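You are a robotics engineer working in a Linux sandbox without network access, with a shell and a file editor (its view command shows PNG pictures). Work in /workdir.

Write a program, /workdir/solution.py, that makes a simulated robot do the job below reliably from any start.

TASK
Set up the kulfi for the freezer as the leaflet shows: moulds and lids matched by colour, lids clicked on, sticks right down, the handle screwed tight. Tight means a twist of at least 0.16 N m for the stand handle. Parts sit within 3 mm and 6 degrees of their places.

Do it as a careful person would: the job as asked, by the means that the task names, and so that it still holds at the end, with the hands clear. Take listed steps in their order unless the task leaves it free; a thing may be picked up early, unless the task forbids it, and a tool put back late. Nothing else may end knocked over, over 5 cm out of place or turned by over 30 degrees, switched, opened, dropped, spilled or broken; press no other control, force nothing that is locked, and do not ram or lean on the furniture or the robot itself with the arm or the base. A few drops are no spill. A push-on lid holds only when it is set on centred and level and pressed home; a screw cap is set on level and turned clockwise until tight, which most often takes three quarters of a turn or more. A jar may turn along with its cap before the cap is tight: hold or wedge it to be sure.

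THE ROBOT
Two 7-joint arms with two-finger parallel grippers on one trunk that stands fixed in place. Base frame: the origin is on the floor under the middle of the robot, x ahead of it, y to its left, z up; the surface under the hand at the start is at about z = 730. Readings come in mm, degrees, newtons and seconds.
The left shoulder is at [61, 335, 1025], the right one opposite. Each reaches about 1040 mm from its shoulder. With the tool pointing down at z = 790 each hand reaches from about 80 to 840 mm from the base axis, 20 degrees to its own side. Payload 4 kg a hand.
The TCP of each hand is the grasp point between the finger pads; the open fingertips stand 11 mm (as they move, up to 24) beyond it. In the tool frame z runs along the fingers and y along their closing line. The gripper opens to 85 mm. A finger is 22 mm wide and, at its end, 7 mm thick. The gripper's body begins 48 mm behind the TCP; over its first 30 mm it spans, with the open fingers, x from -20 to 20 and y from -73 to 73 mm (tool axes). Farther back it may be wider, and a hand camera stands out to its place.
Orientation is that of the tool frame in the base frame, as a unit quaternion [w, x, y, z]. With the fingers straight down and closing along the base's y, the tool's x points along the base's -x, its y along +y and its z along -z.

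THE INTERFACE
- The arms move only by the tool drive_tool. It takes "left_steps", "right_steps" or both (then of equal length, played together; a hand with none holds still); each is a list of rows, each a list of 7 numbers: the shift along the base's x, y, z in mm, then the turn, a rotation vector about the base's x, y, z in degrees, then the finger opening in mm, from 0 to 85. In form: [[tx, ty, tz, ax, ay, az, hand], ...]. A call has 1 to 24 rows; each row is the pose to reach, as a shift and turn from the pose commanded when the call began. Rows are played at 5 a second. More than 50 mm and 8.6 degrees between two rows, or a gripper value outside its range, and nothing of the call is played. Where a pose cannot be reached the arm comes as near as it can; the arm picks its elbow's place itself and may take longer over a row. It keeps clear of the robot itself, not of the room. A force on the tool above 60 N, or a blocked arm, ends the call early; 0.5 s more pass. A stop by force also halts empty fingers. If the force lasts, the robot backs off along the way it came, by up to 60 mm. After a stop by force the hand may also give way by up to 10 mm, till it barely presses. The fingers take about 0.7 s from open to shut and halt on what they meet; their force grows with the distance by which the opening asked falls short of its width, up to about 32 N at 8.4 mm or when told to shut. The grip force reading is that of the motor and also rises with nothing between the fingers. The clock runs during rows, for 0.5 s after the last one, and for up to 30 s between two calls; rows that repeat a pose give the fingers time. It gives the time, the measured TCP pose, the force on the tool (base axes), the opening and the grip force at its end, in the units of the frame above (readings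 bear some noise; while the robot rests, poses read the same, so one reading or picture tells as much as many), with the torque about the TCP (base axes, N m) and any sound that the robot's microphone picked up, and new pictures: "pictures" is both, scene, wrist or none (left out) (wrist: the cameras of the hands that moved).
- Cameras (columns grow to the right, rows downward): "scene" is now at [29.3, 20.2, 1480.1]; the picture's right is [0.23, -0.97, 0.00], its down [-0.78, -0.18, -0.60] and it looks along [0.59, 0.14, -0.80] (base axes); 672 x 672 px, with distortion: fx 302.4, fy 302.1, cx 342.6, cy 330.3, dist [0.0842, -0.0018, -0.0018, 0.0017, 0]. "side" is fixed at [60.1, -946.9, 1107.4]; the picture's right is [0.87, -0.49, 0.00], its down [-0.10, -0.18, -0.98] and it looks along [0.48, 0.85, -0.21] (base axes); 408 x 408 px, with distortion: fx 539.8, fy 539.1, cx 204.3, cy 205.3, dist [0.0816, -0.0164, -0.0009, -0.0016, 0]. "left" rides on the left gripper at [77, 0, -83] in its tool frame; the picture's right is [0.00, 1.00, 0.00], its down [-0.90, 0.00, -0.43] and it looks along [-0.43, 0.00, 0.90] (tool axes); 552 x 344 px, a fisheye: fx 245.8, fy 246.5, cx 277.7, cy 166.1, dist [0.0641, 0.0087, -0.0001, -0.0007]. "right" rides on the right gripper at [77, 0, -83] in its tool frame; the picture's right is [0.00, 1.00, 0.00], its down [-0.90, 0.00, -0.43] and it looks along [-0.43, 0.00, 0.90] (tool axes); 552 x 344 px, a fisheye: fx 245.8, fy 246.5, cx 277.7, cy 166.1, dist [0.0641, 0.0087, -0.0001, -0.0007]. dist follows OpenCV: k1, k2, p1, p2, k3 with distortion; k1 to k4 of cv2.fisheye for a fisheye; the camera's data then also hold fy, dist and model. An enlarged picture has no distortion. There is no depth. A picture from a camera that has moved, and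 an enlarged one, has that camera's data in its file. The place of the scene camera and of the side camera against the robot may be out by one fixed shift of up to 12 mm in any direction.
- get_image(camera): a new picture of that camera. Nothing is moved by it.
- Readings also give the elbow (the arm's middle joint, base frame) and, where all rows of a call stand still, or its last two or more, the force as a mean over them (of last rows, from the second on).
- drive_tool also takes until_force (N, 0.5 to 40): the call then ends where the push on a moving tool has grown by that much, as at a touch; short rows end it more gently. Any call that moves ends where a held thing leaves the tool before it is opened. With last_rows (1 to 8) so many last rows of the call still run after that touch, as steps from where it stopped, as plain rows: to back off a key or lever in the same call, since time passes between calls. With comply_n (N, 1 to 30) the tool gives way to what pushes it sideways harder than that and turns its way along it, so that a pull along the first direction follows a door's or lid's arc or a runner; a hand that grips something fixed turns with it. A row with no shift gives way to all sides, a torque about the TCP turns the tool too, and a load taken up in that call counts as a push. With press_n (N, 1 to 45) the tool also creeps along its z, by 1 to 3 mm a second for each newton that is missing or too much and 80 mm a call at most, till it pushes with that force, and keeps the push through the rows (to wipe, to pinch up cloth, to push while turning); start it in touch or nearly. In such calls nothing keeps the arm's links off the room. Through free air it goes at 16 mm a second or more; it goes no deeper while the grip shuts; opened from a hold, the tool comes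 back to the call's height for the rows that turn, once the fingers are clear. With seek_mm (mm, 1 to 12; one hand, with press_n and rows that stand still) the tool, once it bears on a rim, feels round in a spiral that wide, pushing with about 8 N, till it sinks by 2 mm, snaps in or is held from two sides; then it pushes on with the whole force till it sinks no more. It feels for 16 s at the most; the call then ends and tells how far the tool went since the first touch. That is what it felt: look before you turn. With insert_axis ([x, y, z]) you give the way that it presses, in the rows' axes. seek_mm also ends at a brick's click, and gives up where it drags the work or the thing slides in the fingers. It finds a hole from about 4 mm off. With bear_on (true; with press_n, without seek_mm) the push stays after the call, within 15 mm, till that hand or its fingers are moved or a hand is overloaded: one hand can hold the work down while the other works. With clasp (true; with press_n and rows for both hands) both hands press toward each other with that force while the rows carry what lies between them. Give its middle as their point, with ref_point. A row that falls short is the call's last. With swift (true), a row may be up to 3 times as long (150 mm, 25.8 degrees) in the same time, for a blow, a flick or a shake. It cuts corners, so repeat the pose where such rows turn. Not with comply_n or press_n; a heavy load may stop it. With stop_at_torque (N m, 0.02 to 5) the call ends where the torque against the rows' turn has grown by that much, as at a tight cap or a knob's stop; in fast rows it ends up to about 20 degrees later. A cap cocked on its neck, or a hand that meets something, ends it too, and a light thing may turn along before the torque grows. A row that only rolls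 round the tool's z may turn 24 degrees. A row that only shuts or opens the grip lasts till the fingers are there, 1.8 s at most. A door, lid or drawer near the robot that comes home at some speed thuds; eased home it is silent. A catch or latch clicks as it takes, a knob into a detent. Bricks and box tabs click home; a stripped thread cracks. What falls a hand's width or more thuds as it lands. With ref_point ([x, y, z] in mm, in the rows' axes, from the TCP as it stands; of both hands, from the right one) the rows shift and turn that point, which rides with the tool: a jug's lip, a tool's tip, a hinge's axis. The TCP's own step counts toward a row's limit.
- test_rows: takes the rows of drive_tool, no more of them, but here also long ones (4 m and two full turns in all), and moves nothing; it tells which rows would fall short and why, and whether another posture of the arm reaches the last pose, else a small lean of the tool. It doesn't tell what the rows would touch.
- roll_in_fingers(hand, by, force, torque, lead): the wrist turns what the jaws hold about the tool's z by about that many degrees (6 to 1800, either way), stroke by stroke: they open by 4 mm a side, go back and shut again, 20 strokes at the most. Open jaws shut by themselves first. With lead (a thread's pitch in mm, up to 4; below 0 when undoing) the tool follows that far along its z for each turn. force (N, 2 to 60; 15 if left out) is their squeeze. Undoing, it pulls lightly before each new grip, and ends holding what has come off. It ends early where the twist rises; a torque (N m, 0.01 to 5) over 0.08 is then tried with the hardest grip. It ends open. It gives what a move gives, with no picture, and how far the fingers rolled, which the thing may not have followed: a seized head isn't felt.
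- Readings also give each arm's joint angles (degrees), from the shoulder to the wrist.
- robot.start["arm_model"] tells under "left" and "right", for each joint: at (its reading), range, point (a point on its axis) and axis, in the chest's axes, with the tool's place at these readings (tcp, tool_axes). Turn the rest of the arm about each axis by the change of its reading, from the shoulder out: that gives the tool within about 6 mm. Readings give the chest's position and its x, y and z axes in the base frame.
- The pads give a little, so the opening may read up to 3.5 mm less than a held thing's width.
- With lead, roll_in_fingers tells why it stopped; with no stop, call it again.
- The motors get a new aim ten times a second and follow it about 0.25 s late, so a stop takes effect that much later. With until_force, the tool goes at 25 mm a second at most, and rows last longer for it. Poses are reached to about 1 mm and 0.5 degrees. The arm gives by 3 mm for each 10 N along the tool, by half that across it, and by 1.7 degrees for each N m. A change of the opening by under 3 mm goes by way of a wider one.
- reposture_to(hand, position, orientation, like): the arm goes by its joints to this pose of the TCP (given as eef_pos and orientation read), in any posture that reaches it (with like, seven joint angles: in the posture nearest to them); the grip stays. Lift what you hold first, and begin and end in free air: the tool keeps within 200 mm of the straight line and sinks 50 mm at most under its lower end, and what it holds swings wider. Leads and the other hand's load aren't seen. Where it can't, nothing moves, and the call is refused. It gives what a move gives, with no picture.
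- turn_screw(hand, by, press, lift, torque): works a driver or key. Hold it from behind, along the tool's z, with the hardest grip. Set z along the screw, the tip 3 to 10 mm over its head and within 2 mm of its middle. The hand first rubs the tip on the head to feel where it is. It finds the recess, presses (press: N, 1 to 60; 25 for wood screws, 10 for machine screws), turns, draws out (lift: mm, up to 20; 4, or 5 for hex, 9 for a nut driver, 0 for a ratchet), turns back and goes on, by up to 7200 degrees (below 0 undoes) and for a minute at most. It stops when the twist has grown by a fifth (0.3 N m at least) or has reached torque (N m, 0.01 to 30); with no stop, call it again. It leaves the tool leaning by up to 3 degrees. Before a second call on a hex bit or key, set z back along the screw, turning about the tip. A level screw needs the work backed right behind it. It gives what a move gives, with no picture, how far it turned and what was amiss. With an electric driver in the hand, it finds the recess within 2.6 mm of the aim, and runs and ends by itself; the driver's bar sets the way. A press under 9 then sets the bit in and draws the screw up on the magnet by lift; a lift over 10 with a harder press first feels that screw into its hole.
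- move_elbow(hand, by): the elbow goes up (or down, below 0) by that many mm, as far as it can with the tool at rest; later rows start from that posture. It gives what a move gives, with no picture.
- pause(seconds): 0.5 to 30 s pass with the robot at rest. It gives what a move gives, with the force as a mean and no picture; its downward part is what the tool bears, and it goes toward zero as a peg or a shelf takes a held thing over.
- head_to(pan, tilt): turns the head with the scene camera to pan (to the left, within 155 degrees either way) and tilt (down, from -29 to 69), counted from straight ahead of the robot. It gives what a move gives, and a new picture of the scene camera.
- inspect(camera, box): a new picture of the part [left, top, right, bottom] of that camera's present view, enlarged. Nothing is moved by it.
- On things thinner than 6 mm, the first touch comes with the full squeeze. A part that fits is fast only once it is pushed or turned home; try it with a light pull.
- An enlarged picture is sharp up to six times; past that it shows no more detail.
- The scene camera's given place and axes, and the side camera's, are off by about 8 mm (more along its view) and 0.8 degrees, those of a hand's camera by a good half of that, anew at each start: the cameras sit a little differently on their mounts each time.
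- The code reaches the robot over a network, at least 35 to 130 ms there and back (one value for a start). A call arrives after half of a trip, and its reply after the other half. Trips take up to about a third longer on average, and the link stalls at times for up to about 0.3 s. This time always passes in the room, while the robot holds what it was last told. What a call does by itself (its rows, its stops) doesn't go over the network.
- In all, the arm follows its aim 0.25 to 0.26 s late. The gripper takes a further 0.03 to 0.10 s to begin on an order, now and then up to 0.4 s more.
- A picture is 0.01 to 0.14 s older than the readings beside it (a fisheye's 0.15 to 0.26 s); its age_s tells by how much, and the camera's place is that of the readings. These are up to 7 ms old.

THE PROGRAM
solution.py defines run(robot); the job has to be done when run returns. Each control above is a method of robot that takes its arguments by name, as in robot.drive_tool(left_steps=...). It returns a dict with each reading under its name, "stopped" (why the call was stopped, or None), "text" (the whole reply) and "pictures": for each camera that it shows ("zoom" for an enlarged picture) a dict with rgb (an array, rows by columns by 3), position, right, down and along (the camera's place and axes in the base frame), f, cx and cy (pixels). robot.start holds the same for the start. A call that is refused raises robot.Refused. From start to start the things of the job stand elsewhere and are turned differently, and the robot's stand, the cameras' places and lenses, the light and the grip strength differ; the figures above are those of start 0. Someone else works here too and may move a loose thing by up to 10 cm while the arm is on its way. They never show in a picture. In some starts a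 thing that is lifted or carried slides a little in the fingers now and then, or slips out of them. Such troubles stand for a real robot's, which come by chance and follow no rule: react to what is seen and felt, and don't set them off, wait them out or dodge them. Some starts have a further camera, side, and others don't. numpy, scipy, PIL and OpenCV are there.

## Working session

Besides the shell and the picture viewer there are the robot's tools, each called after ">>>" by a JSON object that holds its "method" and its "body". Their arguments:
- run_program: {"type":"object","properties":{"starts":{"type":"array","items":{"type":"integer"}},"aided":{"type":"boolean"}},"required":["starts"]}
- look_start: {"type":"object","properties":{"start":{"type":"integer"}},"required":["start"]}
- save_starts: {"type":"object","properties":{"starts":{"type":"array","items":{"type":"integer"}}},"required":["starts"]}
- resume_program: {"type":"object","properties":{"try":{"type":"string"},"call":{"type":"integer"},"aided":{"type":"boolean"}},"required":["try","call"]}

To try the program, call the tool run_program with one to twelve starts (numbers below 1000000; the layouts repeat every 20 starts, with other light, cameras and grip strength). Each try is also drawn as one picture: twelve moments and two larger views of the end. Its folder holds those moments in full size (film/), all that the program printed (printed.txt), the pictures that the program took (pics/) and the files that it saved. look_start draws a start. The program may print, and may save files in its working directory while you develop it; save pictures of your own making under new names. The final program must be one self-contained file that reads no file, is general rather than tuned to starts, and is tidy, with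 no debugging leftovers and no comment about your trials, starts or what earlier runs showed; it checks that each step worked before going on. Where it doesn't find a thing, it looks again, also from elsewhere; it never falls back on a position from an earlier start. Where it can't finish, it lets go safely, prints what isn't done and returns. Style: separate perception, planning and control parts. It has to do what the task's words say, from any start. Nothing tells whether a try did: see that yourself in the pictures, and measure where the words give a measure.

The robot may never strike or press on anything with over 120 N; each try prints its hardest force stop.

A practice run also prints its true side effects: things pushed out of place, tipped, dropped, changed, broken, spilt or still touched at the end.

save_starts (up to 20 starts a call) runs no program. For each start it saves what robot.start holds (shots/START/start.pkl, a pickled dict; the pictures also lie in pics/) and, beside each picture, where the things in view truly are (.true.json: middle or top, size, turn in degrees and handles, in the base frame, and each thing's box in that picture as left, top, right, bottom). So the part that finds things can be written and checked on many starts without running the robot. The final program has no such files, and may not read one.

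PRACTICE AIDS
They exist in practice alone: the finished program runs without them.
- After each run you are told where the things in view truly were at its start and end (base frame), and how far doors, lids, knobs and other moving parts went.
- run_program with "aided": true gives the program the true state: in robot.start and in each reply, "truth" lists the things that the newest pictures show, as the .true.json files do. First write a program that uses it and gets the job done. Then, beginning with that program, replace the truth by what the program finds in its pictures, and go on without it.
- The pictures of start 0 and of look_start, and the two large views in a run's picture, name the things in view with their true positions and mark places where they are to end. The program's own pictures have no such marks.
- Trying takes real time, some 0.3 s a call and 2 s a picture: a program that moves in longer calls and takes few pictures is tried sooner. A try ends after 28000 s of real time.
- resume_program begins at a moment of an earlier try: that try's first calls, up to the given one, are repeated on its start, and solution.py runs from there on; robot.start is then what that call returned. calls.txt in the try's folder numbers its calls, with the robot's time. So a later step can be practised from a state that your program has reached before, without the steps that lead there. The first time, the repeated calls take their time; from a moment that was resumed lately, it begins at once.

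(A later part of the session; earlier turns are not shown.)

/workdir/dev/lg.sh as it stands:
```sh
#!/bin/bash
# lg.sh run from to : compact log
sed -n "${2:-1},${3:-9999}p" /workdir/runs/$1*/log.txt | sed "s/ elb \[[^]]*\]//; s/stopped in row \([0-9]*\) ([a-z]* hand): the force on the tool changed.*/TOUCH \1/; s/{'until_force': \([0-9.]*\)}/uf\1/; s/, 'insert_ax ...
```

```bash
cd /workdir/dev; for r in 027_start5 027_start16; do echo == $r; W=250 ./lg.sh $r | awk '$1>150' | grep "DROP\|FALLEN\|RESCUE\|!!\|examine\|HELD\|<< hand_over\|<< put_in\|LOOK" | awk '/LOOK/{l=l" "$3; next} {if(l!="")print "    looks" l; l=""; print}' | cut -c1-200; done
```

```text
== 027_start5
 152.5 << put_in 
    looks 17
 168.3 DROP orange lid(623.2,27.4,892.0 t50.3 s1.00)
    looks 18 19 20 21 22 23
 196.7 >> examine orange lid(591.1,-102.1,730.6 t0.0 s0.76)
    looks 24 25 26
 239.1 FALLEN [24, 25, 26] ('orange lid(591.6,-102.5,749.4 t179.2 s0.93)', array([ 591.5, -102.6, 739.9]), array([-0.01, -0.01, -1. ])) 5 s
 239.1 << examine orange lid(591.6,-102.5,749.4 t179.2 s0.93) mid [ 591.46 -102.6 739.9 ] axis [-0.01 -0.01 -1. ]
 239.1 RESCUE ('right', 'h', 5.5, 'open', 63, array([ 593.8, -102.3, 755.8, 5.3, -10.8, -0.3]), 'cost', np.float64(2.0), 'axis(tool)', array([ 0.17, -0. , 0.98]), 'slot', 1, 'lean', 15) 3 s
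    looks 27
 268.5 HELD 27 orange lid(604.4,-5.4,970.3 t97.2 s0.80) foot off (tool) [ 0.4 -0.4 0.8] turn [ 0. 0.4 -0. ]
 284.8 << hand_over 
    looks 28
 287.6 HELD 28 orange lid(588.2,138.2,857.6 t1.1 s1.00) foot off (tool) [-0.3 -0.9 0.1] turn [ 0. -1.2 0. ]
 295.9 << put_in 
    looks 29
 312.6 DROP green lid(675.6,-150.5,872.6 t0.2 s0.99)
    looks 30 31 32 33 34 35
 339.5 >> examine green lid(676.2,-146.8,730.1 t0.0 s0.94)
    looks 36 37 38
 382.4 << examine green lid(676.1,-146.8,730.7 t0.0 s0.88) mid [ 676.12 -146.78 740.15] axis [0. 0. 1.]
    looks 39 40
 396.0 HELD 40 green lid(639.4,-9.8,857.6 t2.2 s0.90) foot off (tool) [-0.2 0.1 0.2] turn [-0.2 -1.9 -0.1]
 406.7 << put_in 
    looks 41
 428.1 DROP stick(597.9,7.0,873.1 t1.7 s1.00)
    looks 42 43 44 45 46 47
 455.4 >> examine stick(997.9,164.2,735.0 t1.3 s0.60)
 488.5 !! examine Trouble the stick cannot be made out
    looks 48 49 50 51 52 53
 508.9 >> examine stick(817.4,242.2,735.3 t3.3 s0.62)
    looks 54 55 56
 555.4 FALLEN [54, 55, 56] None 15 s
 555.4 !! examine Trouble the stick cannot be made out
    looks 57 58 59 60 61 62
 596.0 >> examine stick(811.1,371.3,735.0 t2.6 s0.56)
    looks 63 64 65
 642.4 FALLEN [63, 64, 65] None 14 s
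 642.4 !! examine Trouble the stick cannot be made out
== 027_start16
 152.9 << put_in 
    looks 17
 169.3 DROP orange lid(664.1,91.7,892.7 t55.2 s1.00)
    looks 18 19 20 21 22 23
 199.4 >> examine orange lid(588.9,89.2,732.0 t0.0 s0.78)
    looks 24 25 26
 244.8 FALLEN [24, 25, 26] ('orange lid(589.2,87.7,750.1 t178.8 s0.95)', array([589. , 87.6, 740.6]), array([-0.02, -0.01, -1. ])) 3 s
 244.8 << examine orange lid(589.2,87.7,750.1 t178.8 s0.95) mid [589.05 87.62 740.56] axis [-0.02 -0.01 -1. ]
 244.8 RESCUE ('left', 'h', 5.5, 'open', 63, array([591.5, 88. , 756.6, 4.2, -11. , -0.6]), 'cost', np.float64(2.1), 'axis(tool)', array([0.17, 0. , 0.98]), 'slot', 1, 'lean', 35) 4 s
    looks 27
 275.9 HELD 27 orange lid(645.9,5.5,971.6 t97.4 s0.90) foot off (tool) [ 1.7 -0.2 0.2] turn [-0. 0.4 0. ]
 293.0 << hand_over 
    looks 28
 297.1 HELD 28 orange lid(588.1,256.3,856.8 t1.0 s1.00) foot off (tool) [-0.9 0.4 -0.2] turn [ 0. -0.9 0. ]
 309.1 << put_in 
    looks 29
 323.8 DROP green lid(644.8,18.8,872.8 t0.2 s1.00)
    looks 30 31 32 33 34 35
 352.7 FALLEN [32, 31, 30, 35, 34, 33] ('orange lid(641.0,-1.0,731.1 t11.8 s0.92)', array([642.6, 0.1, 740.3]), array([0.17, 0.12, 0.98])) 20 s
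 352.7 >> examine green lid(655.3,3.5,732.0 t0.0 s0.71)
    looks 36 37 38
 399.1 FALLEN [36, 37, 38] ('green lid(652.3,3.4,742.1 t24.8 s0.95)', array([656.2, 4.3, 750.7]), array([0.41, 0.1 , 0.91])) 3 s
 399.1 << examine green lid(652.3,3.4,742.1 t24.8 s0.95) mid [656.18 4.29 750.68] axis [0.41 0.1 0.91]
    looks 39 40
 417.7 HELD 40 green lid(483.6,250.2,857.0 t1.5 s1.00) foot off (tool) [ 0.4 -0.7 -0.1] turn [-0. -1.4 -0. ]
 429.7 << put_in 
    looks 41
 448.3 DROP stick(597.7,25.8,870.6 t2.4 s0.99)
    looks 42 43 44 45 46 47
 476.8 >> examine stick(993.0,152.7,735.0 t1.3 s0.56)
 510.4 !! examine Trouble the stick cannot be made out
    looks 48 49 50 51 52 53
 531.5 >> examine stick(809.9,229.6,735.2 t1.4 s0.62)
    looks 54 55 56
 578.5 FALLEN [54, 55, 56] None 15 s
 578.5 !! examine Trouble the stick cannot be made out
    looks 57 58 59 60 61 62
 619.9 FALLEN [58, 59, 57, 62, 61, 60] ('stick(587.0,-19.3,734.2 t89.8 s0.88)', array([639.4, -53.4, 734.5]), array([ 0.84, -0.55, 0. ])) 144 s
 619.9 >> examine stick(587.0,-19.3,734.2 t89.8 s0.88)
    looks 63 64 65
 663.3 FALLEN [63, 64, 65] ('stick(587.2,-19.3,732.9 t89.9 s0.95)', array([639.5, -53.5, 733.1]), array([ 0.84, -0.55, 0. ])) 18 s
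 663.3 << examine stick(587.2,-19.3,732.9 t89.9 s0.95) mid [639.47 -53.47 733.1 ] axis [ 0.84 -0.55 0. ]
 663.3 RESCUE ('right', 'h', 55, 'open', 21, array([645.7, -57.5, 754.1, -33.2, 0.1, 0. ]), 'cost', np.float64(2.4), 'axis(tool)', array([-1., -0., 0.]), 'slot', 1, 'lean', 10) 6 s
    looks 66
 705.8 HELD 66 stick(577.0,-77.3,891.4 t45.6 s0.63) foot off (tool) [-2.3 0.8 0.7] turn [-0. -0.1 0. ]
 721.2 << hand_over 
    looks 67 68
 724.3 HELD 68 stick(621.9,301.9,857.5 t0.8 s0.58) foot off (tool) [-0. -1.6 -0. ] turn [ 0.8 -0. 0.1]
    looks 69
 736.5 << put_in 
    looks 70
 753.4 DROP stick(597.1,132.0,872.2 t2.1 s1.00)
    looks 71 72 73 74 75 76
 781.4 >> examine stick(972.3,158.5,735.1 t1.6 s0.58)
 815.0 !! examine Trouble the stick cannot be made out
    looks 77 78 79 80 81 82
 836.4 >> examine stick(810.3,228.9,735.1 t1.1 s0.61)
    looks 83 84 85
 883.0 FALLEN [83, 84, 85] None 17 s
 883.0 !! examine Trouble the stick cannot be made out
    looks 86 87 88 89 90 91
 926.2 >> examine stick(555.0,487.8,735.3 t3.4 s0.61)
    looks 92 93 94
 972.4 FALLEN [92, 93, 94] None 18 s
 972.4 !! examine Trouble the stick cannot be made out
```

```bash
cd /workdir/dev; ls; wc -l src/*; cat src/10_head.py src/20_perception.py
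```

```text
__pycache__
build.sh
cal0.py
cal1.py
cal2.py
cal3.py
collect.py
core0.py
dbg.py
dims.py
e1.py
e2.py
e3.py
e4.py
e5.py
e6.py
hook_drop.py
lg.sh
lib0.py
m0.npy
mont.py
off.py
sim0.py
sim1.py
src
src_025
sub.py
t1.py
t10.py
t11.py
t12.py
t13.py
t14.py
t15.py
t2.py
t3.py
t4.py
t5.py
t6.py
t7.py
t8.py
t9.py
v
  200 src/10_head.py
  528 src/20_perception.py
  367 src/30_planning.py
  166 src/40_control.py
  413 src/50_job.py
 1674 total
"""Sets up the kulfi moulds for the freezer: moulds, lids, sticks, then the handle.

Lengths are in mm, angles in degrees and forces in N, in the base frame unless said otherwise.
A pose of a hand is the array (x, y, z, yaw, lean, roll): at yaw 0 its camera is on the far
side, and lean tips the fingers from straight down toward the camera's side.
"""
from collections import Counter
from dataclasses import dataclass, field, replace
from itertools import product

import cv2
import numpy as np
from scipy.optimize import least_squares, linear_sum_assignment
from scipy.spatial.transform import Rotation

# ======================================================================================
# The parts and the gripper
# ======================================================================================

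TABLE = 730.0
UP = np.array([0.0, 0.0, 1.0])
COLOURS = ("green", "orange", "pink")           # round the stand, anticlockwise, twice
SIDES = ("left", "right")
STEPS = ("mould", "lid", "stick", "handle")     # in the leaflet's order

# Every part is round. Its section is a polygon of (radius, height), anticlockwise.
SECTIONS = {kind: np.array(corners, float) for kind, corners in {
    "base": [(0, 0), (90, 0), (90, 4), (0, 4)],
    "ring": [(18.5, 0), (25.9, 0), (25.9, 4.9), (19.5, 4.9)],
    "mould": [(0, 0), (12.7, 0), (20.7, 88), (0, 88)],
    "filling": [(5.9, 86), (19, 86), (19, 86.8), (5.9, 86.8)],
    "lid": [(0, 0), (24, 0), (24, 11), (7.8, 14), (7.8, 19), (0, 19)],
    "stick": [(0, 0), (2.1, 0.6), (3, 2.5), (3, 122.5), (2.1, 124.4), (0, 125)],
    "handle": [(0, 0), (11, 0), (11, 22), (7, 30), (7, 98), (15.4, 100), (15.4, 118), (0, 118)],
}.items()}
SLOT_RADIUS = 63.0                              # from the stand's middle to a ring's
STUD_TOP = 68.0                                 # heights are above the table
RACK_HEIGHT = 30.0
RACK_FLOOR = 5.0
SEATS = {"ring": 50.6, "mould": 5.0, "lid": 82.6, "stick": 30.0, "handle": 55.0}


class Trouble(Exception):
    """A step did not work out."""


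def unit(vector):
    return vector / np.maximum(np.linalg.norm(vector, axis=-1, keepdims=True), 1e-9)


def bearing(degrees):
    return np.array([np.cos(np.radians(degrees)), np.sin(np.radians(degrees)), 0.0])


def turn_by(rotation_vector):
    return Rotation.from_rotvec(rotation_vector, degrees=True).as_matrix()


def angle_between(a, b):
    return float(np.degrees(np.arctan2(np.linalg.norm(np.cross(a, b)), a @ b)))


def turn_between(a, b):
    """The least rotation that takes one direction to another."""
    return turn_by(angle_between(a, b) * unit(np.cross(a, b)))


def apart(a, b):
    """Distance between two points as seen from above."""
    return float(np.hypot(a[0] - b[0], a[1] - b[1]))


def tool_axes(pose):
    """The tool's axes, as columns."""
    angles = [pose[3], -pose[4], pose[5]]
    return Rotation.from_euler("ZYX", angles, degrees=True).as_matrix() * [1, -1, -1]


def turn_apart(a, b):
    """The angle between the attitudes of two poses."""
    return float(np.degrees(Rotation.from_matrix(tool_axes(a).T @ tool_axes(b)).magnitude()))


@dataclass(eq=False)
class Part:
    kind: str
    colour: str
    foot: np.ndarray
    axes: np.ndarray = field(default_factory=lambda: np.eye(3))
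    score: float = 0.0
    stray: bool = False                         # it has moved, and was seen only from afar

    @property
    def axis(self):
        return self.axes[:, 2]

    @property
    def radius(self):
        return SECTIONS[self.kind][:, 0].max()

    @property
    def length(self):
        return SECTIONS[self.kind][:, 1].max()

    @property
    def tilt(self):
        return angle_between(self.axis, UP)

    @property
    def middle(self):
        return self.at(self.length / 2)

    @property
    def lowest(self):
        radii, heights = SECTIONS[self.kind].T
        return (self.foot[2] + heights * self.axis[2] - radii * np.hypot(*self.axis[:2])).min()

    @property
    def name(self):
        return f"{self.colour} {self.kind}" if self.colour in COLOURS else self.kind

    def at(self, height):
        return self.foot + height * self.axis

    def moved(self, shift, rotation=np.eye(3), pivot=np.zeros(3)):
        foot = pivot + rotation @ (self.foot - pivot) + shift
        return replace(self, foot=foot, axes=rotation @ self.axes)

    def reversed(self):
        """The part turned end over end, about the middle of its widest stretch."""
        radii, heights = SECTIONS[self.kind].T
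        return self.moved(0, turn_by(180 * self.axes[:, 0]), self.at(heights[radii == self.radius].mean()))

    def radius_at(self, height):
        section = SECTIONS[self.kind]
        return np.interp(height, section[1:-1, 1], section[1:-1, 0], left=-1, right=-1)

    def contains(self, points):
        height = (points - self.foot) @ self.axis
        radius = np.linalg.norm(points - self.foot - height[..., None] * self.axis, axis=-1)
        return (radius < self.radius_at(height)) & (radius >= SECTIONS[self.kind][0, 0])


@dataclass
class Stand:
    middle: np.ndarray
    yaw: float
    slots: list = field(default_factory=lambda: [[] for _ in range(6)])     # the kinds in each
    has_handle: bool = False

    def seat(self, kind, slot):
        """A part in its place."""
        if kind == "handle":
            return Part(kind, "white", self.middle + SEATS[kind] * UP)
        foot = self.middle + SLOT_RADIUS * bearing(self.yaw + 60 * slot) + SEATS[kind] * UP
        return Part(kind, "straw" if kind == "stick" else COLOURS[slot % 3], foot)

    def frame(self):
        return [Part("base", "white", self.middle)] + [self.seat("ring", k) for k in range(6)]

    def contents(self):
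        parts = [self.seat(kind, k) for k in range(6) for kind in self.slots[k]]
        return parts + [self.seat("handle", None)] * self.has_handle

    def vacancies(self, kind):
        """The slots that still lack a part of this kind."""
        if kind == "handle":
            return [] if self.has_handle else [None]
        return [slot for slot in range(6) if kind not in self.slots[slot]]

    def wants(self):
        """The parts that it still lacks, each in its place."""
        return [self.seat(kind, slot) for kind in STEPS for slot in self.vacancies(kind)]

    def follow(self, base):
        """Takes over the place of the base, as fitted from frame()."""
        self.middle = base.foot
        self.yaw += float(np.degrees(np.arctan2(base.axes[1, 0], base.axes[0, 0])))


def fingertip(gap):
    """How far the fingertips stand beyond the TCP at this opening."""
    return float(np.interp(gap, [0, 30, 48, 60, 85], [23.9, 23.4, 21.1, 18.9, 10.8]))


def gripper_boxes(gap):
    """The gripper and the wrist as boxes (low corner, high corner) in the tool frame."""
    tip, inner = fingertip(gap), gap / 2
    finger = [(11, inner, inner + 7.5, tip - 38, tip),
              (11, inner + 7.5, inner + 13, tip - 38, tip - 18),
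              (11, inner + 13, inner + 20, tip - 38, tip - 28),
              (14, inner, inner + 30, tip - 46, tip - 38),
              (20, inner, max(inner + 32, 55), -78, tip - 46)]
    boxes = [((-x, y0, z0), (x, y1, z1)) for x, y0, y1, z0, z1 in finger]
    boxes += [((-x, -y1, z0), (x, -y0, z1)) for x, y0, y1, z0, z1 in finger]
    boxes += [((-38, -42, -140), (38, 42, -62)), ((-46, -46, -350), (46, 46, -140)),
              ((38, -25, -115), (100, 25, -68)), ((46, -45, -178), (85, 45, -138))]
    return np.array(boxes, float)


# ======================================================================================
# Perception: parts are found by laying their outlines over the hand cameras' pictures
# ======================================================================================

def tint(rgb, colour):
    """How strongly each pixel shows a colour; a step of one is a clear edge."""
    red, green, blue = np.moveaxis(rgb, -1, 0)
    total = red + green + blue + 20
    if colour == "pink":
        return (red + blue - 2 * green) / total / 0.2
    if colour == "green":
        return (2 * green - red - blue) / total / 0.2
    if colour == "orange":
        return np.minimum(red - blue, 2.5 * (green - blue)) / total / 0.17
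    if colour == "straw":
        return np.minimum(1.6 * green - blue - 0.6 * red, 4 * (red - green)) / total / 0.05
    return np.log(np.minimum(green, 1.3 * blue) + 15) / 0.3


def sample(image, pixels):
    flat = np.asarray(pixels, np.float32).reshape(-1, pixels.shape[-2], 2)
    values = cv2.remap(image, flat, None, cv2.INTER_LINEAR, borderMode=cv2.BORDER_REPLICATE)
    return values.reshape(pixels.shape[:-1] + image.shape[2:])


class Camera:
    """A hand's camera: its lens, its given place on the tool, and the error of that place."""

    def __init__(self, picture, pose):
        axes = tool_axes(pose)
        self.lens = picture
        self.offset = (picture["position"] - pose[:3]) @ axes
        self.axes = np.array([picture["right"], picture["down"], picture["along"]]) @ axes
        self.error = np.zeros(6)                # shift and turn, in the camera's own axes

    def box_round(self, pose, centre, radius):
        """The square of the fisheye picture that shows a ball."""
        ray = self.axes @ ((centre - pose[:3]) @ tool_axes(pose) - self.offset)
        angle = np.arctan2(np.hypot(*ray[:2]), ray[2])
        bent = angle * (1 + np.polyval([*self.lens["dist"][::-1], 0], angle ** 2))
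        middle = self.lens["f"] * bent * unit(ray[:2]) + [self.lens["cx"], self.lens["cy"]]
        size = np.array(self.lens["rgb"].shape[1::-1]) - 1
        half = min(self.lens["f"] * np.arctan(radius / np.linalg.norm(ray)), size.min() / 2)
        middle = np.clip(middle, half, size - half)
        return [int(edge) for edge in (*(middle - half), *(middle + half))]


class View:
    """An enlarged picture of a hand's camera, with the hand's state when it was taken."""

    def __init__(self, picture, camera, pose, gap):
        self.picture, self.camera, self.pose, self.gap = picture, camera, pose, gap
        self.rgb = cv2.GaussianBlur(picture["rgb"].astype(np.float32), (0, 0), 0.6)
        self.tints = {}

    def tint(self, colour):
        if colour not in self.tints:
            self.tints[colour] = tint(self.rgb, colour).astype(np.float32)
        return self.tints[colour]

    def optics(self, error=None):
        """The camera's true place, and the matrix that takes a ray to a pixel."""
        error = self.camera.error if error is None else error
        picture = self.picture
        axes = np.array([picture["right"], picture["down"], picture["along"]])
        lens = np.array([[picture["f"], 0, picture["cx"]], [0, picture["f"], picture["cy"]], UP])
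        return picture["position"] + error[:3] @ axes, lens @ turn_by(error[3:]).T @ axes

    @property
    def eye(self):
        return self.optics()[0]

    def project(self, points, error=None):
        eye, matrix = self.optics(error)
        rays = (points - eye) @ matrix.T
        return rays[..., :2] / np.maximum(rays[..., 2:], 1.0)

    def in_frame(self, pixels):
        return ((pixels > 3) & (pixels < np.array(self.rgb.shape[1::-1]) - 4)).all(-1)

    def behind_fingers(self, points):
        axes = tool_axes(self.pose)
        eye = (self.eye - self.pose[:3]) @ axes
        rays = (points - self.eye) @ axes + 1e-9
        fingers = gripper_boxes(self.gap)[:10] + np.array([-1.0, 1.0])[:, None] * [1.2, 0.3, 1.2]
        times = (fingers - eye)[None] / rays[:, None, None]
        enter, leave = times.min(2).max(2), times.max(2).min(2)
        return ((enter < leave) & (enter < 1.02) & (leave > 0)).any(1)


def silhouette(part, eye, spacing):
    """Points where rays from the eye graze the part, and the outward direction at each."""
    section = SECTIONS[part.kind]
    sides = np.roll(section, -1, 0) - section
    normals = unit(sides[:, ::-1] * [1, -1])
    local = (eye - part.foot) @ part.axes
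    distance, azimuth = max(np.hypot(*local[:2]), 1e-6), np.arctan2(local[1], local[0])
    rows = []                                   # radius, height, angle, normal in the section
    for i, (radius, height) in enumerate(section):
        before, after = normals[i - 1], normals[i]
        if radius > 0 and before[0] * after[1] > before[1] * after[0]:
            count = max(8, int(2 * np.pi * radius / spacing))
            angle = np.linspace(0, 2 * np.pi, count, endpoint=False)
            ray = np.c_[distance * np.cos(angle - azimuth) - radius, np.full(count, local[2] - height)]
            normal = unit(np.abs(ray @ after)[:, None] * before + np.abs(ray @ before)[:, None] * after)
            rim = np.c_[np.tile((radius, height), (count, 1)), angle, normal]
            rows.append(rim[(ray @ before > 0) != (ray @ after > 0)])
        if after[0] > 1e-6:
            cosine = (radius - after[1] * (local[2] - height) / after[0]) / distance
            ray = unit(np.array([np.sqrt(max(distance ** 2 - radius ** 2, 0)), local[2] - height]))
            count = int(np.linalg.norm(sides[i]) * max(ray[0], 0.3) / spacing + 0.5)
            for sign in (-1, 1) if abs(cosine) < 1 and count else ():
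                line = section[i] + np.outer((np.arange(count) + 0.5) / count, sides[i])
                rows.append(np.c_[line, np.tile((azimuth + sign * np.arccos(cosine), *after), (count, 1))])
    radius, height, angle, outward, upward = np.concatenate(rows).T
    cos, sin = np.cos(angle), np.sin(angle)
    points = np.c_[radius * cos, radius * sin, height] @ part.axes.T + part.foot
    return points, np.c_[outward * cos, outward * sin, upward] @ part.axes.T


def outline(part, eye, spacing, others=(), floor=-np.inf):
    """The silhouette, less what is hidden and what stands against its own colour."""
    points, normals = silhouette(part, eye, spacing)
    steps = np.r_[-90:-20:5, -20:20:1.5, 20:120:4]
    rays = (points + 0.8 * normals)[:, None] + unit(eye - points)[:, None] * steps[:, None]
    keep = points[:, 2] > floor
    for other in (part, *others):
        span = steps > (-np.inf if other.colour == part.colour else 0)
        keep &= ~other.contains(rays[:, span]).any(1)
    return points[keep], normals[keep]


def scan(view, part, shifts, reach, others=(), floor=-np.inf):
    """For each shift of the part, how much of its outline shows (nan where out of sight).

    reach is how far inside and outside of the outline the colours are compared.
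    """
    eye, matrix = view.optics()
    points, normals = outline(part, eye, min(5.0, part.radius), others, floor)
< truncated lines 390-504 >
...      if view.in_frame(view.project(here.at(0.8 * part.length))):
                    scores = scan(view, here, shifts, min(step, 2.6), floor=floor)
                    if np.isfinite(scores[0]):
                        total[tile] += scores.reshape(total[tile].shape)
                        weight[tile] += 1
    return total / weight


def peaks(scores, places, least, spacing):
    """The indices of the best places of a score map, best first."""
    scores, found = scores.copy(), []
    while scores.max() > least and len(found) < 20:
        best = np.unravel_index(scores.argmax(), scores.shape)
        found.append(best)
        scores[np.linalg.norm(places - places[best], axis=-1) < spacing] = 0
    return found


def hidden_below(part):
    """The height under which a standing part may be hidden by a rack."""
    return TABLE + RACK_HEIGHT + 2 if part.kind in ("mould", "stick", "handle") else -np.inf


def fit_standing(views, part, others=()):
    """Fits a part that stands on the table or in a rack."""
    rise, tilt = {"mould": (3, 0), "lid": (0.5, 0), "stick": (1, 2), "handle": (2, 1)}[part.kind]
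    return fit(views, [part], freedom_of(4, 4, rise, tilt, tilt, 0), others, hidden_below(part),
               pivot=part.at(part.length), windows=(6, 4, 2.5))[0]


def find_stand(views, stand, places):
    """Searches a grid of places for the six rings or what stands in them.

    The stand's two halves look alike, so the turn nearest to the known one is taken.
    """
    tops = [stand.seat((["ring"] + kinds[:2])[-1], slot) for slot, kinds in enumerate(stand.slots)]
    tops = [replace(top, foot=top.foot * UP) for top in tops]
    step = places[1, 0, 0] - places[0, 0, 0]
    best = (0.0, None, 0.0)
    for view in views:
        maps = {name: cv2.dilate(score_map([view], top, places, floor=top.at(top.length - 25)[2]),
                                 np.ones((3, 3)))
                for name, top in {top.name: top for top in tops}.items()}
        for yaw in stand.yaw + np.arange(-90, 90, 3):
            offsets = [np.round(SLOT_RADIUS * bearing(yaw + 60 * k)[:2] / step) for k in range(6)]
            total = np.mean([np.roll(maps[top.name], -offset.astype(int), (0, 1))
                             for top, offset in zip(tops, offsets)], 0)
            total = cv2.GaussianBlur(total, (0, 0), 0.8)
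            if total.max() > best[0]:
                best = (total.max(), places[np.unravel_index(total.argmax(), total.shape)], yaw)
    if best[0] < 0.45:
        raise Trouble("the stand is not in sight")
    stand.middle, stand.yaw = best[1] + TABLE * UP, float(best[2])


def fit_stand(views, stand, others=(), calibrate=False, windows=(12, 6, 3, 2.5)):
    """Fits the stand's base and rings, and takes the result over if it is a good one."""
    frame = fit(views, stand.frame(), freedom_of(5, 5, 0, 0, 0, 4), [*stand.contents(), *others],
                calibrate=calibrate, windows=windows)
    scores = sorted(part.score for part in frame)
    if np.mean(scores[-3:]) < 0.5:
        return False
    stand.follow(frame[0])
    return True


def find_standing(views, stand, board, places):
    """The parts that the stand still lacks, as far as they stand on the table or in the racks."""
    wanted = [part.name for part in stand.wants()]
    found = []

    def take(part, scores, least):
        fitted = []
        for index in peaks(scores, places, least, max(2 * part.radius, 22)):
            place, score = places[index], scores[index]
            here = part.moved(place)
            taken = np.r_[columns_of([*found, stand.frame()[0]])[:, :3], board[:, :3]]
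            if (np.hypot(*(taken[:, :2] - place[:2]).T) > taken[:, 2] + part.radius - 14).all():
                here = fit_standing(views, here, [*found, *stand.frame(), *stand.contents()])
                fitted.append(replace(here, score=(here.score + score) / 2))
        fitted.sort(key=lambda other: -other.score)
        found.extend(other for other in fitted[:wanted.count(part.name)] if other.score > least + 0.15)

    for lid in (Part("lid", colour, TABLE * UP) for colour in COLOURS):
        if lid.name in wanted:
            take(lid, score_map(views, lid, places), 0.55)
    foot = (TABLE + RACK_FLOOR / 2) * UP
    if stand.vacancies("mould"):
        filled = score_map(views, Part("filling", "cream", foot), places)
        moulds = [Part("mould", colour, foot) for colour in COLOURS]
        walls = [cv2.dilate(score_map(views, mould, places, hidden_below(mould)), np.ones((3, 3)))
                 for mould in moulds]
        for mould, wall in zip(moulds, walls):
            take(mould, (wall >= np.max(walls, 0)) * (0.6 * filled + 0.4 * wall), 0.52)
    handle = Part("handle", "white", foot)
    take(handle, score_map(views, handle, places, hidden_below(handle)), 0.45)
    stick = Part("stick", "straw", (TABLE + RACK_FLOOR) * UP)
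    take(stick, score_map(views, stick, places, TABLE + 70), 0.4)
    return found


def fit_fallen(views, ray, guess, known):
    """Fits a part of which one view has shown the outline, but neither distance nor slope."""
    shifts = np.arange(-20, 130, 3)[:, None] * ray / ray[2]
    hinge, limit = unit(np.cross(ray, guess.axis)), 180 if guess.kind == "lid" else 65
    guesses = []
    for swing in np.arange(-limit, limit, 400 / guess.length):
        swung = guess.moved(0, turn_by(swing * hinge), guess.middle)
        scores = np.array([scan(view, swung, shifts, 2.0) for view in views])
        scores = np.nansum(scores, 0) / (np.isfinite(scores).sum(0) + 0.5)
        scores[swung.lowest + shifts[:, 2] < TABLE - 5] = 0
        guesses.append(replace(swung.moved(shifts[scores.argmax()]), score=scores.max()))
    guesses.sort(key=lambda other: -other.score)
    return max((fit_loosely(views, other, known) for other in guesses[:3]), key=lambda other: other.score)


def fit_loosely(views, part, known):
    """Fits a part in any attitude. Its score also tells how well its colour stands out."""
    part = fit(views, [part], freedom_of(3, 3, 3, 4, 4, 4), known, pivot=part.middle, windows=(6, 4, 2.5))[0]
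    contrasts = np.array([scan(view, part, np.zeros((1, 3)), 2.0, known)[0] for view in views])
    contrast = np.nansum(contrasts) / (np.isfinite(contrasts).sum() + 0.3)
    return replace(part, score=(part.score + contrast) / 2)


def right_way_round(views, lid, known):
    """A lid's outline is much the same from both sides, but its hollow has a bright rim."""
    lid = lid if lid.axis[2] > 0 else lid.reversed()
    circle = np.array([bearing(angle) for angle in range(0, 360, 10)]) @ lid.axes.T
    rim, hollow = (np.array([sample(view.rgb, view.project(lid.at(11) + radius * circle)).mean(1)
                             for view in views]) for radius in (22.5, 18.5))
    return fit_loosely(views, lid.reversed() if np.median(rim / (hollow + 1)) > 1.3 else lid, known)


def find_fallen(views, likely, places, known, board):
    """A dropped part, or None. It may be in one of the likely poses, or lie anywhere."""
    part = likely[0]
    step = 500 / part.length + part.radius / 4
    tilts = [(0, 1), *product((45, 90), range(0, 360, 30))] if part.kind == "lid" else product(
        [87], np.arange(0, 360, step))
    shapes = [replace(part, foot=-part.length / 2 * axes[:, 2] + (TABLE + part.radius) * UP, axes=axes)
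              for axes in (turn_by(tilt * bearing(yaw)) for tilt, yaw in tilts)]
    alike = [other for other in known if other.colour == part.colour]
    found = [fit_loosely(views, guess, known) for guess in likely]
    for view in views:
        maps = np.array([score_map([view], shape, places, tile_size=100) for shape in shapes])
        guesses = []
        for index in peaks(maps.max(0), places, 0.4, 25):
            guess = shapes[maps[:, index[0], index[1]].argmax()].moved(places[index])
            ray = unit(view.eye - guess.middle)
            line = guess.middle + np.arange(-20, 200, 2.0)[:, None] * ray
            on_board = (np.hypot(*(board[:, :2] - guess.middle[:2]).T) < 15).any()
            if not on_board and not any(other.contains(line).any() for other in alike):
                guesses.append((ray, guess))
        found += [fit_fallen(views, ray, guess, known) for ray, guess in guesses[:5]]
        found = [other for other in found if not any(
            twin.kind == part.kind and apart(twin.middle, other.middle) < part.radius + 3 for twin in alike)]
        best = max(found, key=lambda other: other.score, default=None)
        if best is not None and best.score > 0.6:
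            return right_way_round(views, best, known) if part.kind == "lid" and abs(best.axis[2]) > 0.5 else best
    return None


def find_board(views, stand, places):
    """The leaflet, as upright columns (x, y, radius, top): a wide pale area that leans back."""
    lightest = np.full(places.shape[:2], np.inf)
    for view in views:
        pixels = view.project(places + TABLE * UP)
        level = np.where(view.in_frame(pixels), sample(view.tint("white"), pixels), np.nan)
        ahead = places[..., 0] > stand.middle[0] - SLOT_RADIUS
        lightest = np.fmin(lightest, level - np.nanpercentile(level[ahead], 25))
    pale = (lightest > 1.2) & np.isfinite(lightest) & (places[..., 0] > stand.middle[0])
    pale &= np.linalg.norm((places - stand.middle)[..., :2], axis=-1) > 105
    step = places[1, 0, 0] - places[0, 0, 0]
    count, labels, stats, _ = cv2.connectedComponentsWithStats(pale.astype(np.uint8))
    if count < 2 or stats[1:, cv2.CC_STAT_AREA].max() * step ** 2 < 10000:
        return np.zeros((0, 4))
    board = labels == 1 + stats[1:, cv2.CC_STAT_AREA].argmax()
    board = np.maximum.accumulate(board, 0)
    depth = np.cumsum(board, 0) * step
    every = np.s_[::int(15 / step), ::int(15 / step)]
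    keep = board[every] & (depth[every] < 150)
    tops = TABLE + np.minimum(20 + 2.4 * depth[every][keep], 280)
    return np.c_[places[every][keep][:, :2], np.full(len(tops), 11.0), tops]


def find_near(view, part, others, floor=-np.inf, radius=10):
    """Shifts a part to the best match within a few mm, as a start for a fit."""
    span = np.arange(-radius, radius + 0.1)
    shifts = grid(span, span).reshape(-1, 3)
    scores = scan(view, part, shifts, 1.5, others, floor)
    if not np.isfinite(scores[0]):
        return part
    return part.moved(shifts[np.argmax(scores - 0.005 * np.linalg.norm(shifts, axis=1))])


def find_seated(view, stand, kind, slot, others):
    """Fits a part that is in its place in the stand. A mould is known by its filling."""
    part = stand.seat(kind, slot)
    others = [other for other in (*stand.frame(), *stand.contents(), *others)
              if other.kind != kind or apart(other.foot, part.foot) > 1]
    if kind == "mould":
        part = replace(part, kind="filling", colour="cream")
    return fit([view], [find_near(view, part, others, radius=5)], freedom_of(3, 3, 0.5, 0, 0, 0), others,
               windows=(2.5, 2) if kind == "mould" else (5, 3, 2.5))[0]


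def squared_up(part, pose, height):
    """The part as the pads leave it when they close on it at this height: midway between them."""
    across, pivot = tool_axes(pose)[:, 1], part.at(height)
    rotation = turn_between(part.axis, part.axis - across * (across @ part.axis))
    return part.moved(across * (across @ (pose[:3] - pivot)), rotation, pivot)


def find_held(view, part, grip_point, axes, others):
    """The pose of a part in a tool with these axes. It counts as slid if that fits clearly better."""

    def settle(guess):
        swing = 8 if part.kind == "lid" else 1.5
        return fit([view], [guess], freedom_of(2, 1, 2, 1, swing, 0, axes=axes), others,
                   pivot=grip_point, windows=(7, 4, 2.5, 2.5))[0]

    def evidence(guess, handicap=0.0):
        points, _ = outline(guess, view.eye, 1.5, others)
        return (~view.behind_fingers(points)).sum() * (guess.score - 0.3 - handicap)

    best = settle(part)
    if best.score > 0.85:
        return best
    shifts = grid(np.arange(-12, 12.1, 1.2), np.arange(-8, 20.1, 1.2)).reshape(-1, 3) @ axes[:, [0, 2, 1]].T
    guesses, step = [], min(5.0, 200 / part.length)
    for swing in step * np.arange(-int(25 / step), int(25 / step) + 1):
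        swung = part.moved(0, turn_by(swing * axes[:, 1]), grip_point)
        scores = np.nan_to_num(scan(view, swung, shifts, 1.5, others))
        scores -= 0.005 * (np.linalg.norm(shifts, axis=1) + abs(swing))
        guesses.append(replace(swung.moved(shifts[scores.argmax()]), score=scores.max()))
    guesses.sort(key=lambda guess: -guess.score)
    slid = max(map(settle, guesses[:5]), key=evidence)
    return slid if slid.score > best.score + 0.1 and evidence(slid, 0.1) > evidence(best) else best


def find_slide(view, stick):
    """How far a held stick has slid down: its upper end shows dark in the slit between the pads."""
    heights = np.arange(98, 142, 0.5)
    level = np.log(sample(view.rgb, view.project(stick.foot + np.outer(heights, stick.axis))).mean(1) + 8)
    rise = level[6:] - level[:-6]
    slant = np.linalg.norm(np.cross(stick.axis, unit(view.eye - stick.at(stick.length))))
    slide = stick.length - 4.5 + stick.radius / slant - heights[3 + rise.argmax()]
    return slide if rise.max() > 0.8 and slide > 3 + 2 / slant else 0.0


def find_tip(view, stick, grip_point):
    """The pose of a held stick, from where its rounded end stands out against what is behind."""
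    axes = tool_axes(view.pose)
    guesses = [stick.moved(0, turn_by(swing * axes[:, 1] + skew * axes[:, 0]), grip_point)
               for swing in np.arange(-18, 18.1, 0.2) for skew in np.arange(-1, 1.1, 0.2)]
    ends = np.array([guess.at(2.5) for guess in guesses])
    ahead = unit(np.cross(axes[:, 1], ends - view.eye))[:, None]
    angles = np.radians([-90, -90, -90, -55, -20, 0, 20, 55, 90, 90, 90])[:, None]
    back = np.array([7, 4, 1, 0, 0, 0, 0, 0, 1, 4, 7])[:, None]
    outward = np.cos(angles) * ahead + np.sin(angles) * axes[:, 1]
    inside, outside = (view.project(ends[:, None] - back * ahead + radius * outward)
                       for radius in (2.0, 4.2))
    colours, beyond = (np.log(sample(view.rgb, pixels) + 12) for pixels in (inside, outside))
    contrast = np.linalg.norm(colours - beyond, axis=2)
    unevenness = np.linalg.norm(colours - np.median(colours, 1, keepdims=True), axis=2)
    evidence = np.tanh(contrast / 0.35) - np.tanh(unevenness / 0.5)
    scores = np.min([evidence[:, group].mean(1) for group in (np.s_[:4], np.s_[4:7], np.s_[7:])], 0)
    red, green, blue = np.median(colours, 1).T
    scores *= view.in_frame(outside).all(1) & (red > green + 0.05) & (green > blue + 0.1) & (green > 3.9)
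    ranks = scores - 0.004 * np.linalg.norm(ends - stick.at(2.5), axis=1)
    best = ranks.argmax()
    near = (np.linalg.norm(ends - ends[best], axis=1) < 1.5) & (scores >= scores[best] - 0.1)
    middle = np.linalg.norm(ends - ends[near].mean(0), axis=1).argmin()
    return replace(guesses[middle], score=float(scores[best]))
```

```bash
cd /workdir/dev; sed -n 110,235p src/20_perception.py
```

```text
            ray = unit(np.array([np.sqrt(max(distance ** 2 - radius ** 2, 0)), local[2] - height]))
            count = int(np.linalg.norm(sides[i]) * max(ray[0], 0.3) / spacing + 0.5)
            for sign in (-1, 1) if abs(cosine) < 1 and count else ():
                line = section[i] + np.outer((np.arange(count) + 0.5) / count, sides[i])
                rows.append(np.c_[line, np.tile((azimuth + sign * np.arccos(cosine), *after), (count, 1))])
    radius, height, angle, outward, upward = np.concatenate(rows).T
    cos, sin = np.cos(angle), np.sin(angle)
    points = np.c_[radius * cos, radius * sin, height] @ part.axes.T + part.foot
    return points, np.c_[outward * cos, outward * sin, upward] @ part.axes.T


def outline(part, eye, spacing, others=(), floor=-np.inf):
    """The silhouette, less what is hidden and what stands against its own colour."""
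    points, normals = silhouette(part, eye, spacing)
    steps = np.r_[-90:-20:5, -20:20:1.5, 20:120:4]
    rays = (points + 0.8 * normals)[:, None] + unit(eye - points)[:, None] * steps[:, None]
    keep = points[:, 2] > floor
    for other in (part, *others):
        span = steps > (-np.inf if other.colour == part.colour else 0)
        keep &= ~other.contains(rays[:, span]).any(1)
    return points[keep], normals[keep]


def scan(view, part, shifts, reach, others=(), floor=-np.inf):
    """For each shift of the part, how much of its outline shows (nan where out of sight).

    reach is how far inside and outside of the outline the colours are compared.
    """
    eye, matrix = view.optics()
    points, normals = outline(part, eye, min(5.0, part.radius), others, floor)
    seen = view.in_frame(view.project(points)) & ~view.behind_fingers(points)
    if seen.sum() < max(6, 0.4 * len(points)):
        return np.full(len(shifts), np.nan)
    moves = (shifts @ matrix.T).astype(np.float32)[:, None]
    levels = []
    for offset in (-reach, -min(reach, 0.7), reach):
        rays = ((points + offset * normals - eye)[seen] @ matrix.T).astype(np.float32) + moves
        levels.append(sample(view.tint(part.colour), rays[..., :2] / rays[..., 2:]))
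    contrast = np.clip(np.maximum(levels[0], levels[1]) - levels[2], -0.3, 1)
    rightward = normals[seen] @ np.cross(part.axis, eye - part.foot) > 0
    halves = [contrast[:, half].mean(1) for half in (rightward, ~rightward) if half.any()]
    return 0.5 * contrast.mean(1) + 0.5 * np.min(halves, 0)


def find_edges(view, colour, points, normals, window):
    """Looks across an outline for the part's edge: pixels, directions, and which were found."""
    pixels = view.project(points)
    along = view.project(points + 0.01 * np.cross(normals, unit(points - view.eye))) - pixels
    across = unit(along[:, ::-1] * [1, -1])
    across *= np.sign(((view.project(points + 0.01 * normals) - pixels) * across).sum(1))[:, None]
    offsets = np.arange(-window - 3, window + 3.1, 0.5)
    lines = pixels[:, None] + across[:, None] * offsets[:, None]
    rgb, level = sample(view.rgb, lines), sample(view.tint(colour), lines)
    jump = np.linalg.norm(rgb[:, :-6] - rgb[:, 6:], axis=2) / (rgb[:, :-6] + rgb[:, 6:] + 40).mean(2)
    strength = level[:, :-6] - level[:, 6:] + jump * (2.0 if colour in COLOURS else 5.0)
    if colour == "white":
        strength = np.maximum(strength, jump * 6.0)
    offsets, strength = offsets[6:-6], strength[:, 3:-3]
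    best = (strength * (1 - 0.4 * (offsets / window) ** 2)).argmax(1)
    slope = np.linalg.norm(rgb[:, 2:] - rgb[:, :-2], axis=2) ** 2
    near = np.take_along_axis(slope, best[:, None] + np.arange(2, 9), 1) + 1e-6
    place = offsets[best] + near @ np.linspace(-1.5, 1.5, 7) / near.sum(1)
    return pixels + across * place[:, None], across, strength.max(1) > 0.45


def fit(views, parts, freedom, others=(), floor=-np.inf, pivot=None, calibrate=False,
        windows=(8, 4, 2.5)):
    """Moves the parts, as one body, till their outlines lie on the pictures' edges.

    Each row of freedom is a way in which they may move, as a shift and a turn about the pivot
    of the size to be expected. With calibrate the camera's error is fitted too. Returns the
    parts, each scored by the share of its visible outline that lies on an edge.
    """
    pivot = parts[0].foot if pivot is None else pivot
    camera, count = views[0].camera, len(freedom)
    values = np.zeros(count + 6 * calibrate)

    def motion(x):
        twist = x[:count] @ freedom
        return twist[:3], turn_by(twist[3:])

    def misses(x, marks):
        shift, rotation = motion(x)
        error = camera.error + x[count:] * [6, 6, 10, 1, 1, 1] if calibrate else None
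        return [((view.project((points - pivot) @ rotation.T + pivot + shift, error) - edges)
                 * across).sum(1) for view, _, points, edges, across in marks]

    for window in windows:
        shift, rotation = motion(values)
        placed = [part.moved(shift, rotation, pivot) for part in parts]
        marks, expected = [], np.zeros(len(parts))
        for view in views:
            for i, part in enumerate(placed):
                rest = [other for other in (*placed, *others) if other is not part]
                points, normals = outline(part, view.eye, min(1.5, part.radius / 3), rest, floor)
                seen = view.in_frame(view.project(points)) & ~view.behind_fingers(points)
                if seen.any():
                    edges, across, found = find_edges(view, part.colour, points[seen], normals[seen], window)
                    home = (points[seen] - pivot - shift) @ rotation + pivot
                    marks.append((view, i, home[found], edges[found], across[found]))
                    expected[i] += seen.sum()
        if not marks:
            return [replace(part, score=0.0) for part in parts]
        scale = window / 4

        def residuals(x):
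            miss = np.concatenate(misses(x, marks)) / scale
            return np.r_[np.sign(miss) * np.sqrt(np.log1p(miss ** 2)), 2 * x]

        values = least_squares(residuals, values, max_nfev=15).x
        if calibrate:
            camera.error = camera.error + values[count:] * [6, 6, 10, 1, 1, 1]
            values[count:] = 0
    hits = np.zeros(len(parts))
    for (view, i, *_), miss in zip(marks, misses(values, marks)):
        pixel_size = np.linalg.norm(parts[i].foot - view.eye) / view.picture["f"]
        slack = 1.0 if parts[i].kind == "handle" else 0.35
        hits[i] += (np.abs(miss) < max(1.2, slack / pixel_size)).sum()
    return [replace(part.moved(*motion(values), pivot), score=hit / max(total, 25))
            for part, hit, total in zip(parts, hits, expected)]


def freedom_of(*sizes, axes=np.eye(3)):
    """Shifts along and turns about the given axes, of these six sizes (0: not free)."""
    ways = np.kron(np.eye(2), axes.T) * np.array(sizes, float)[:, None]
    return ways[np.array(sizes) > 0]
```

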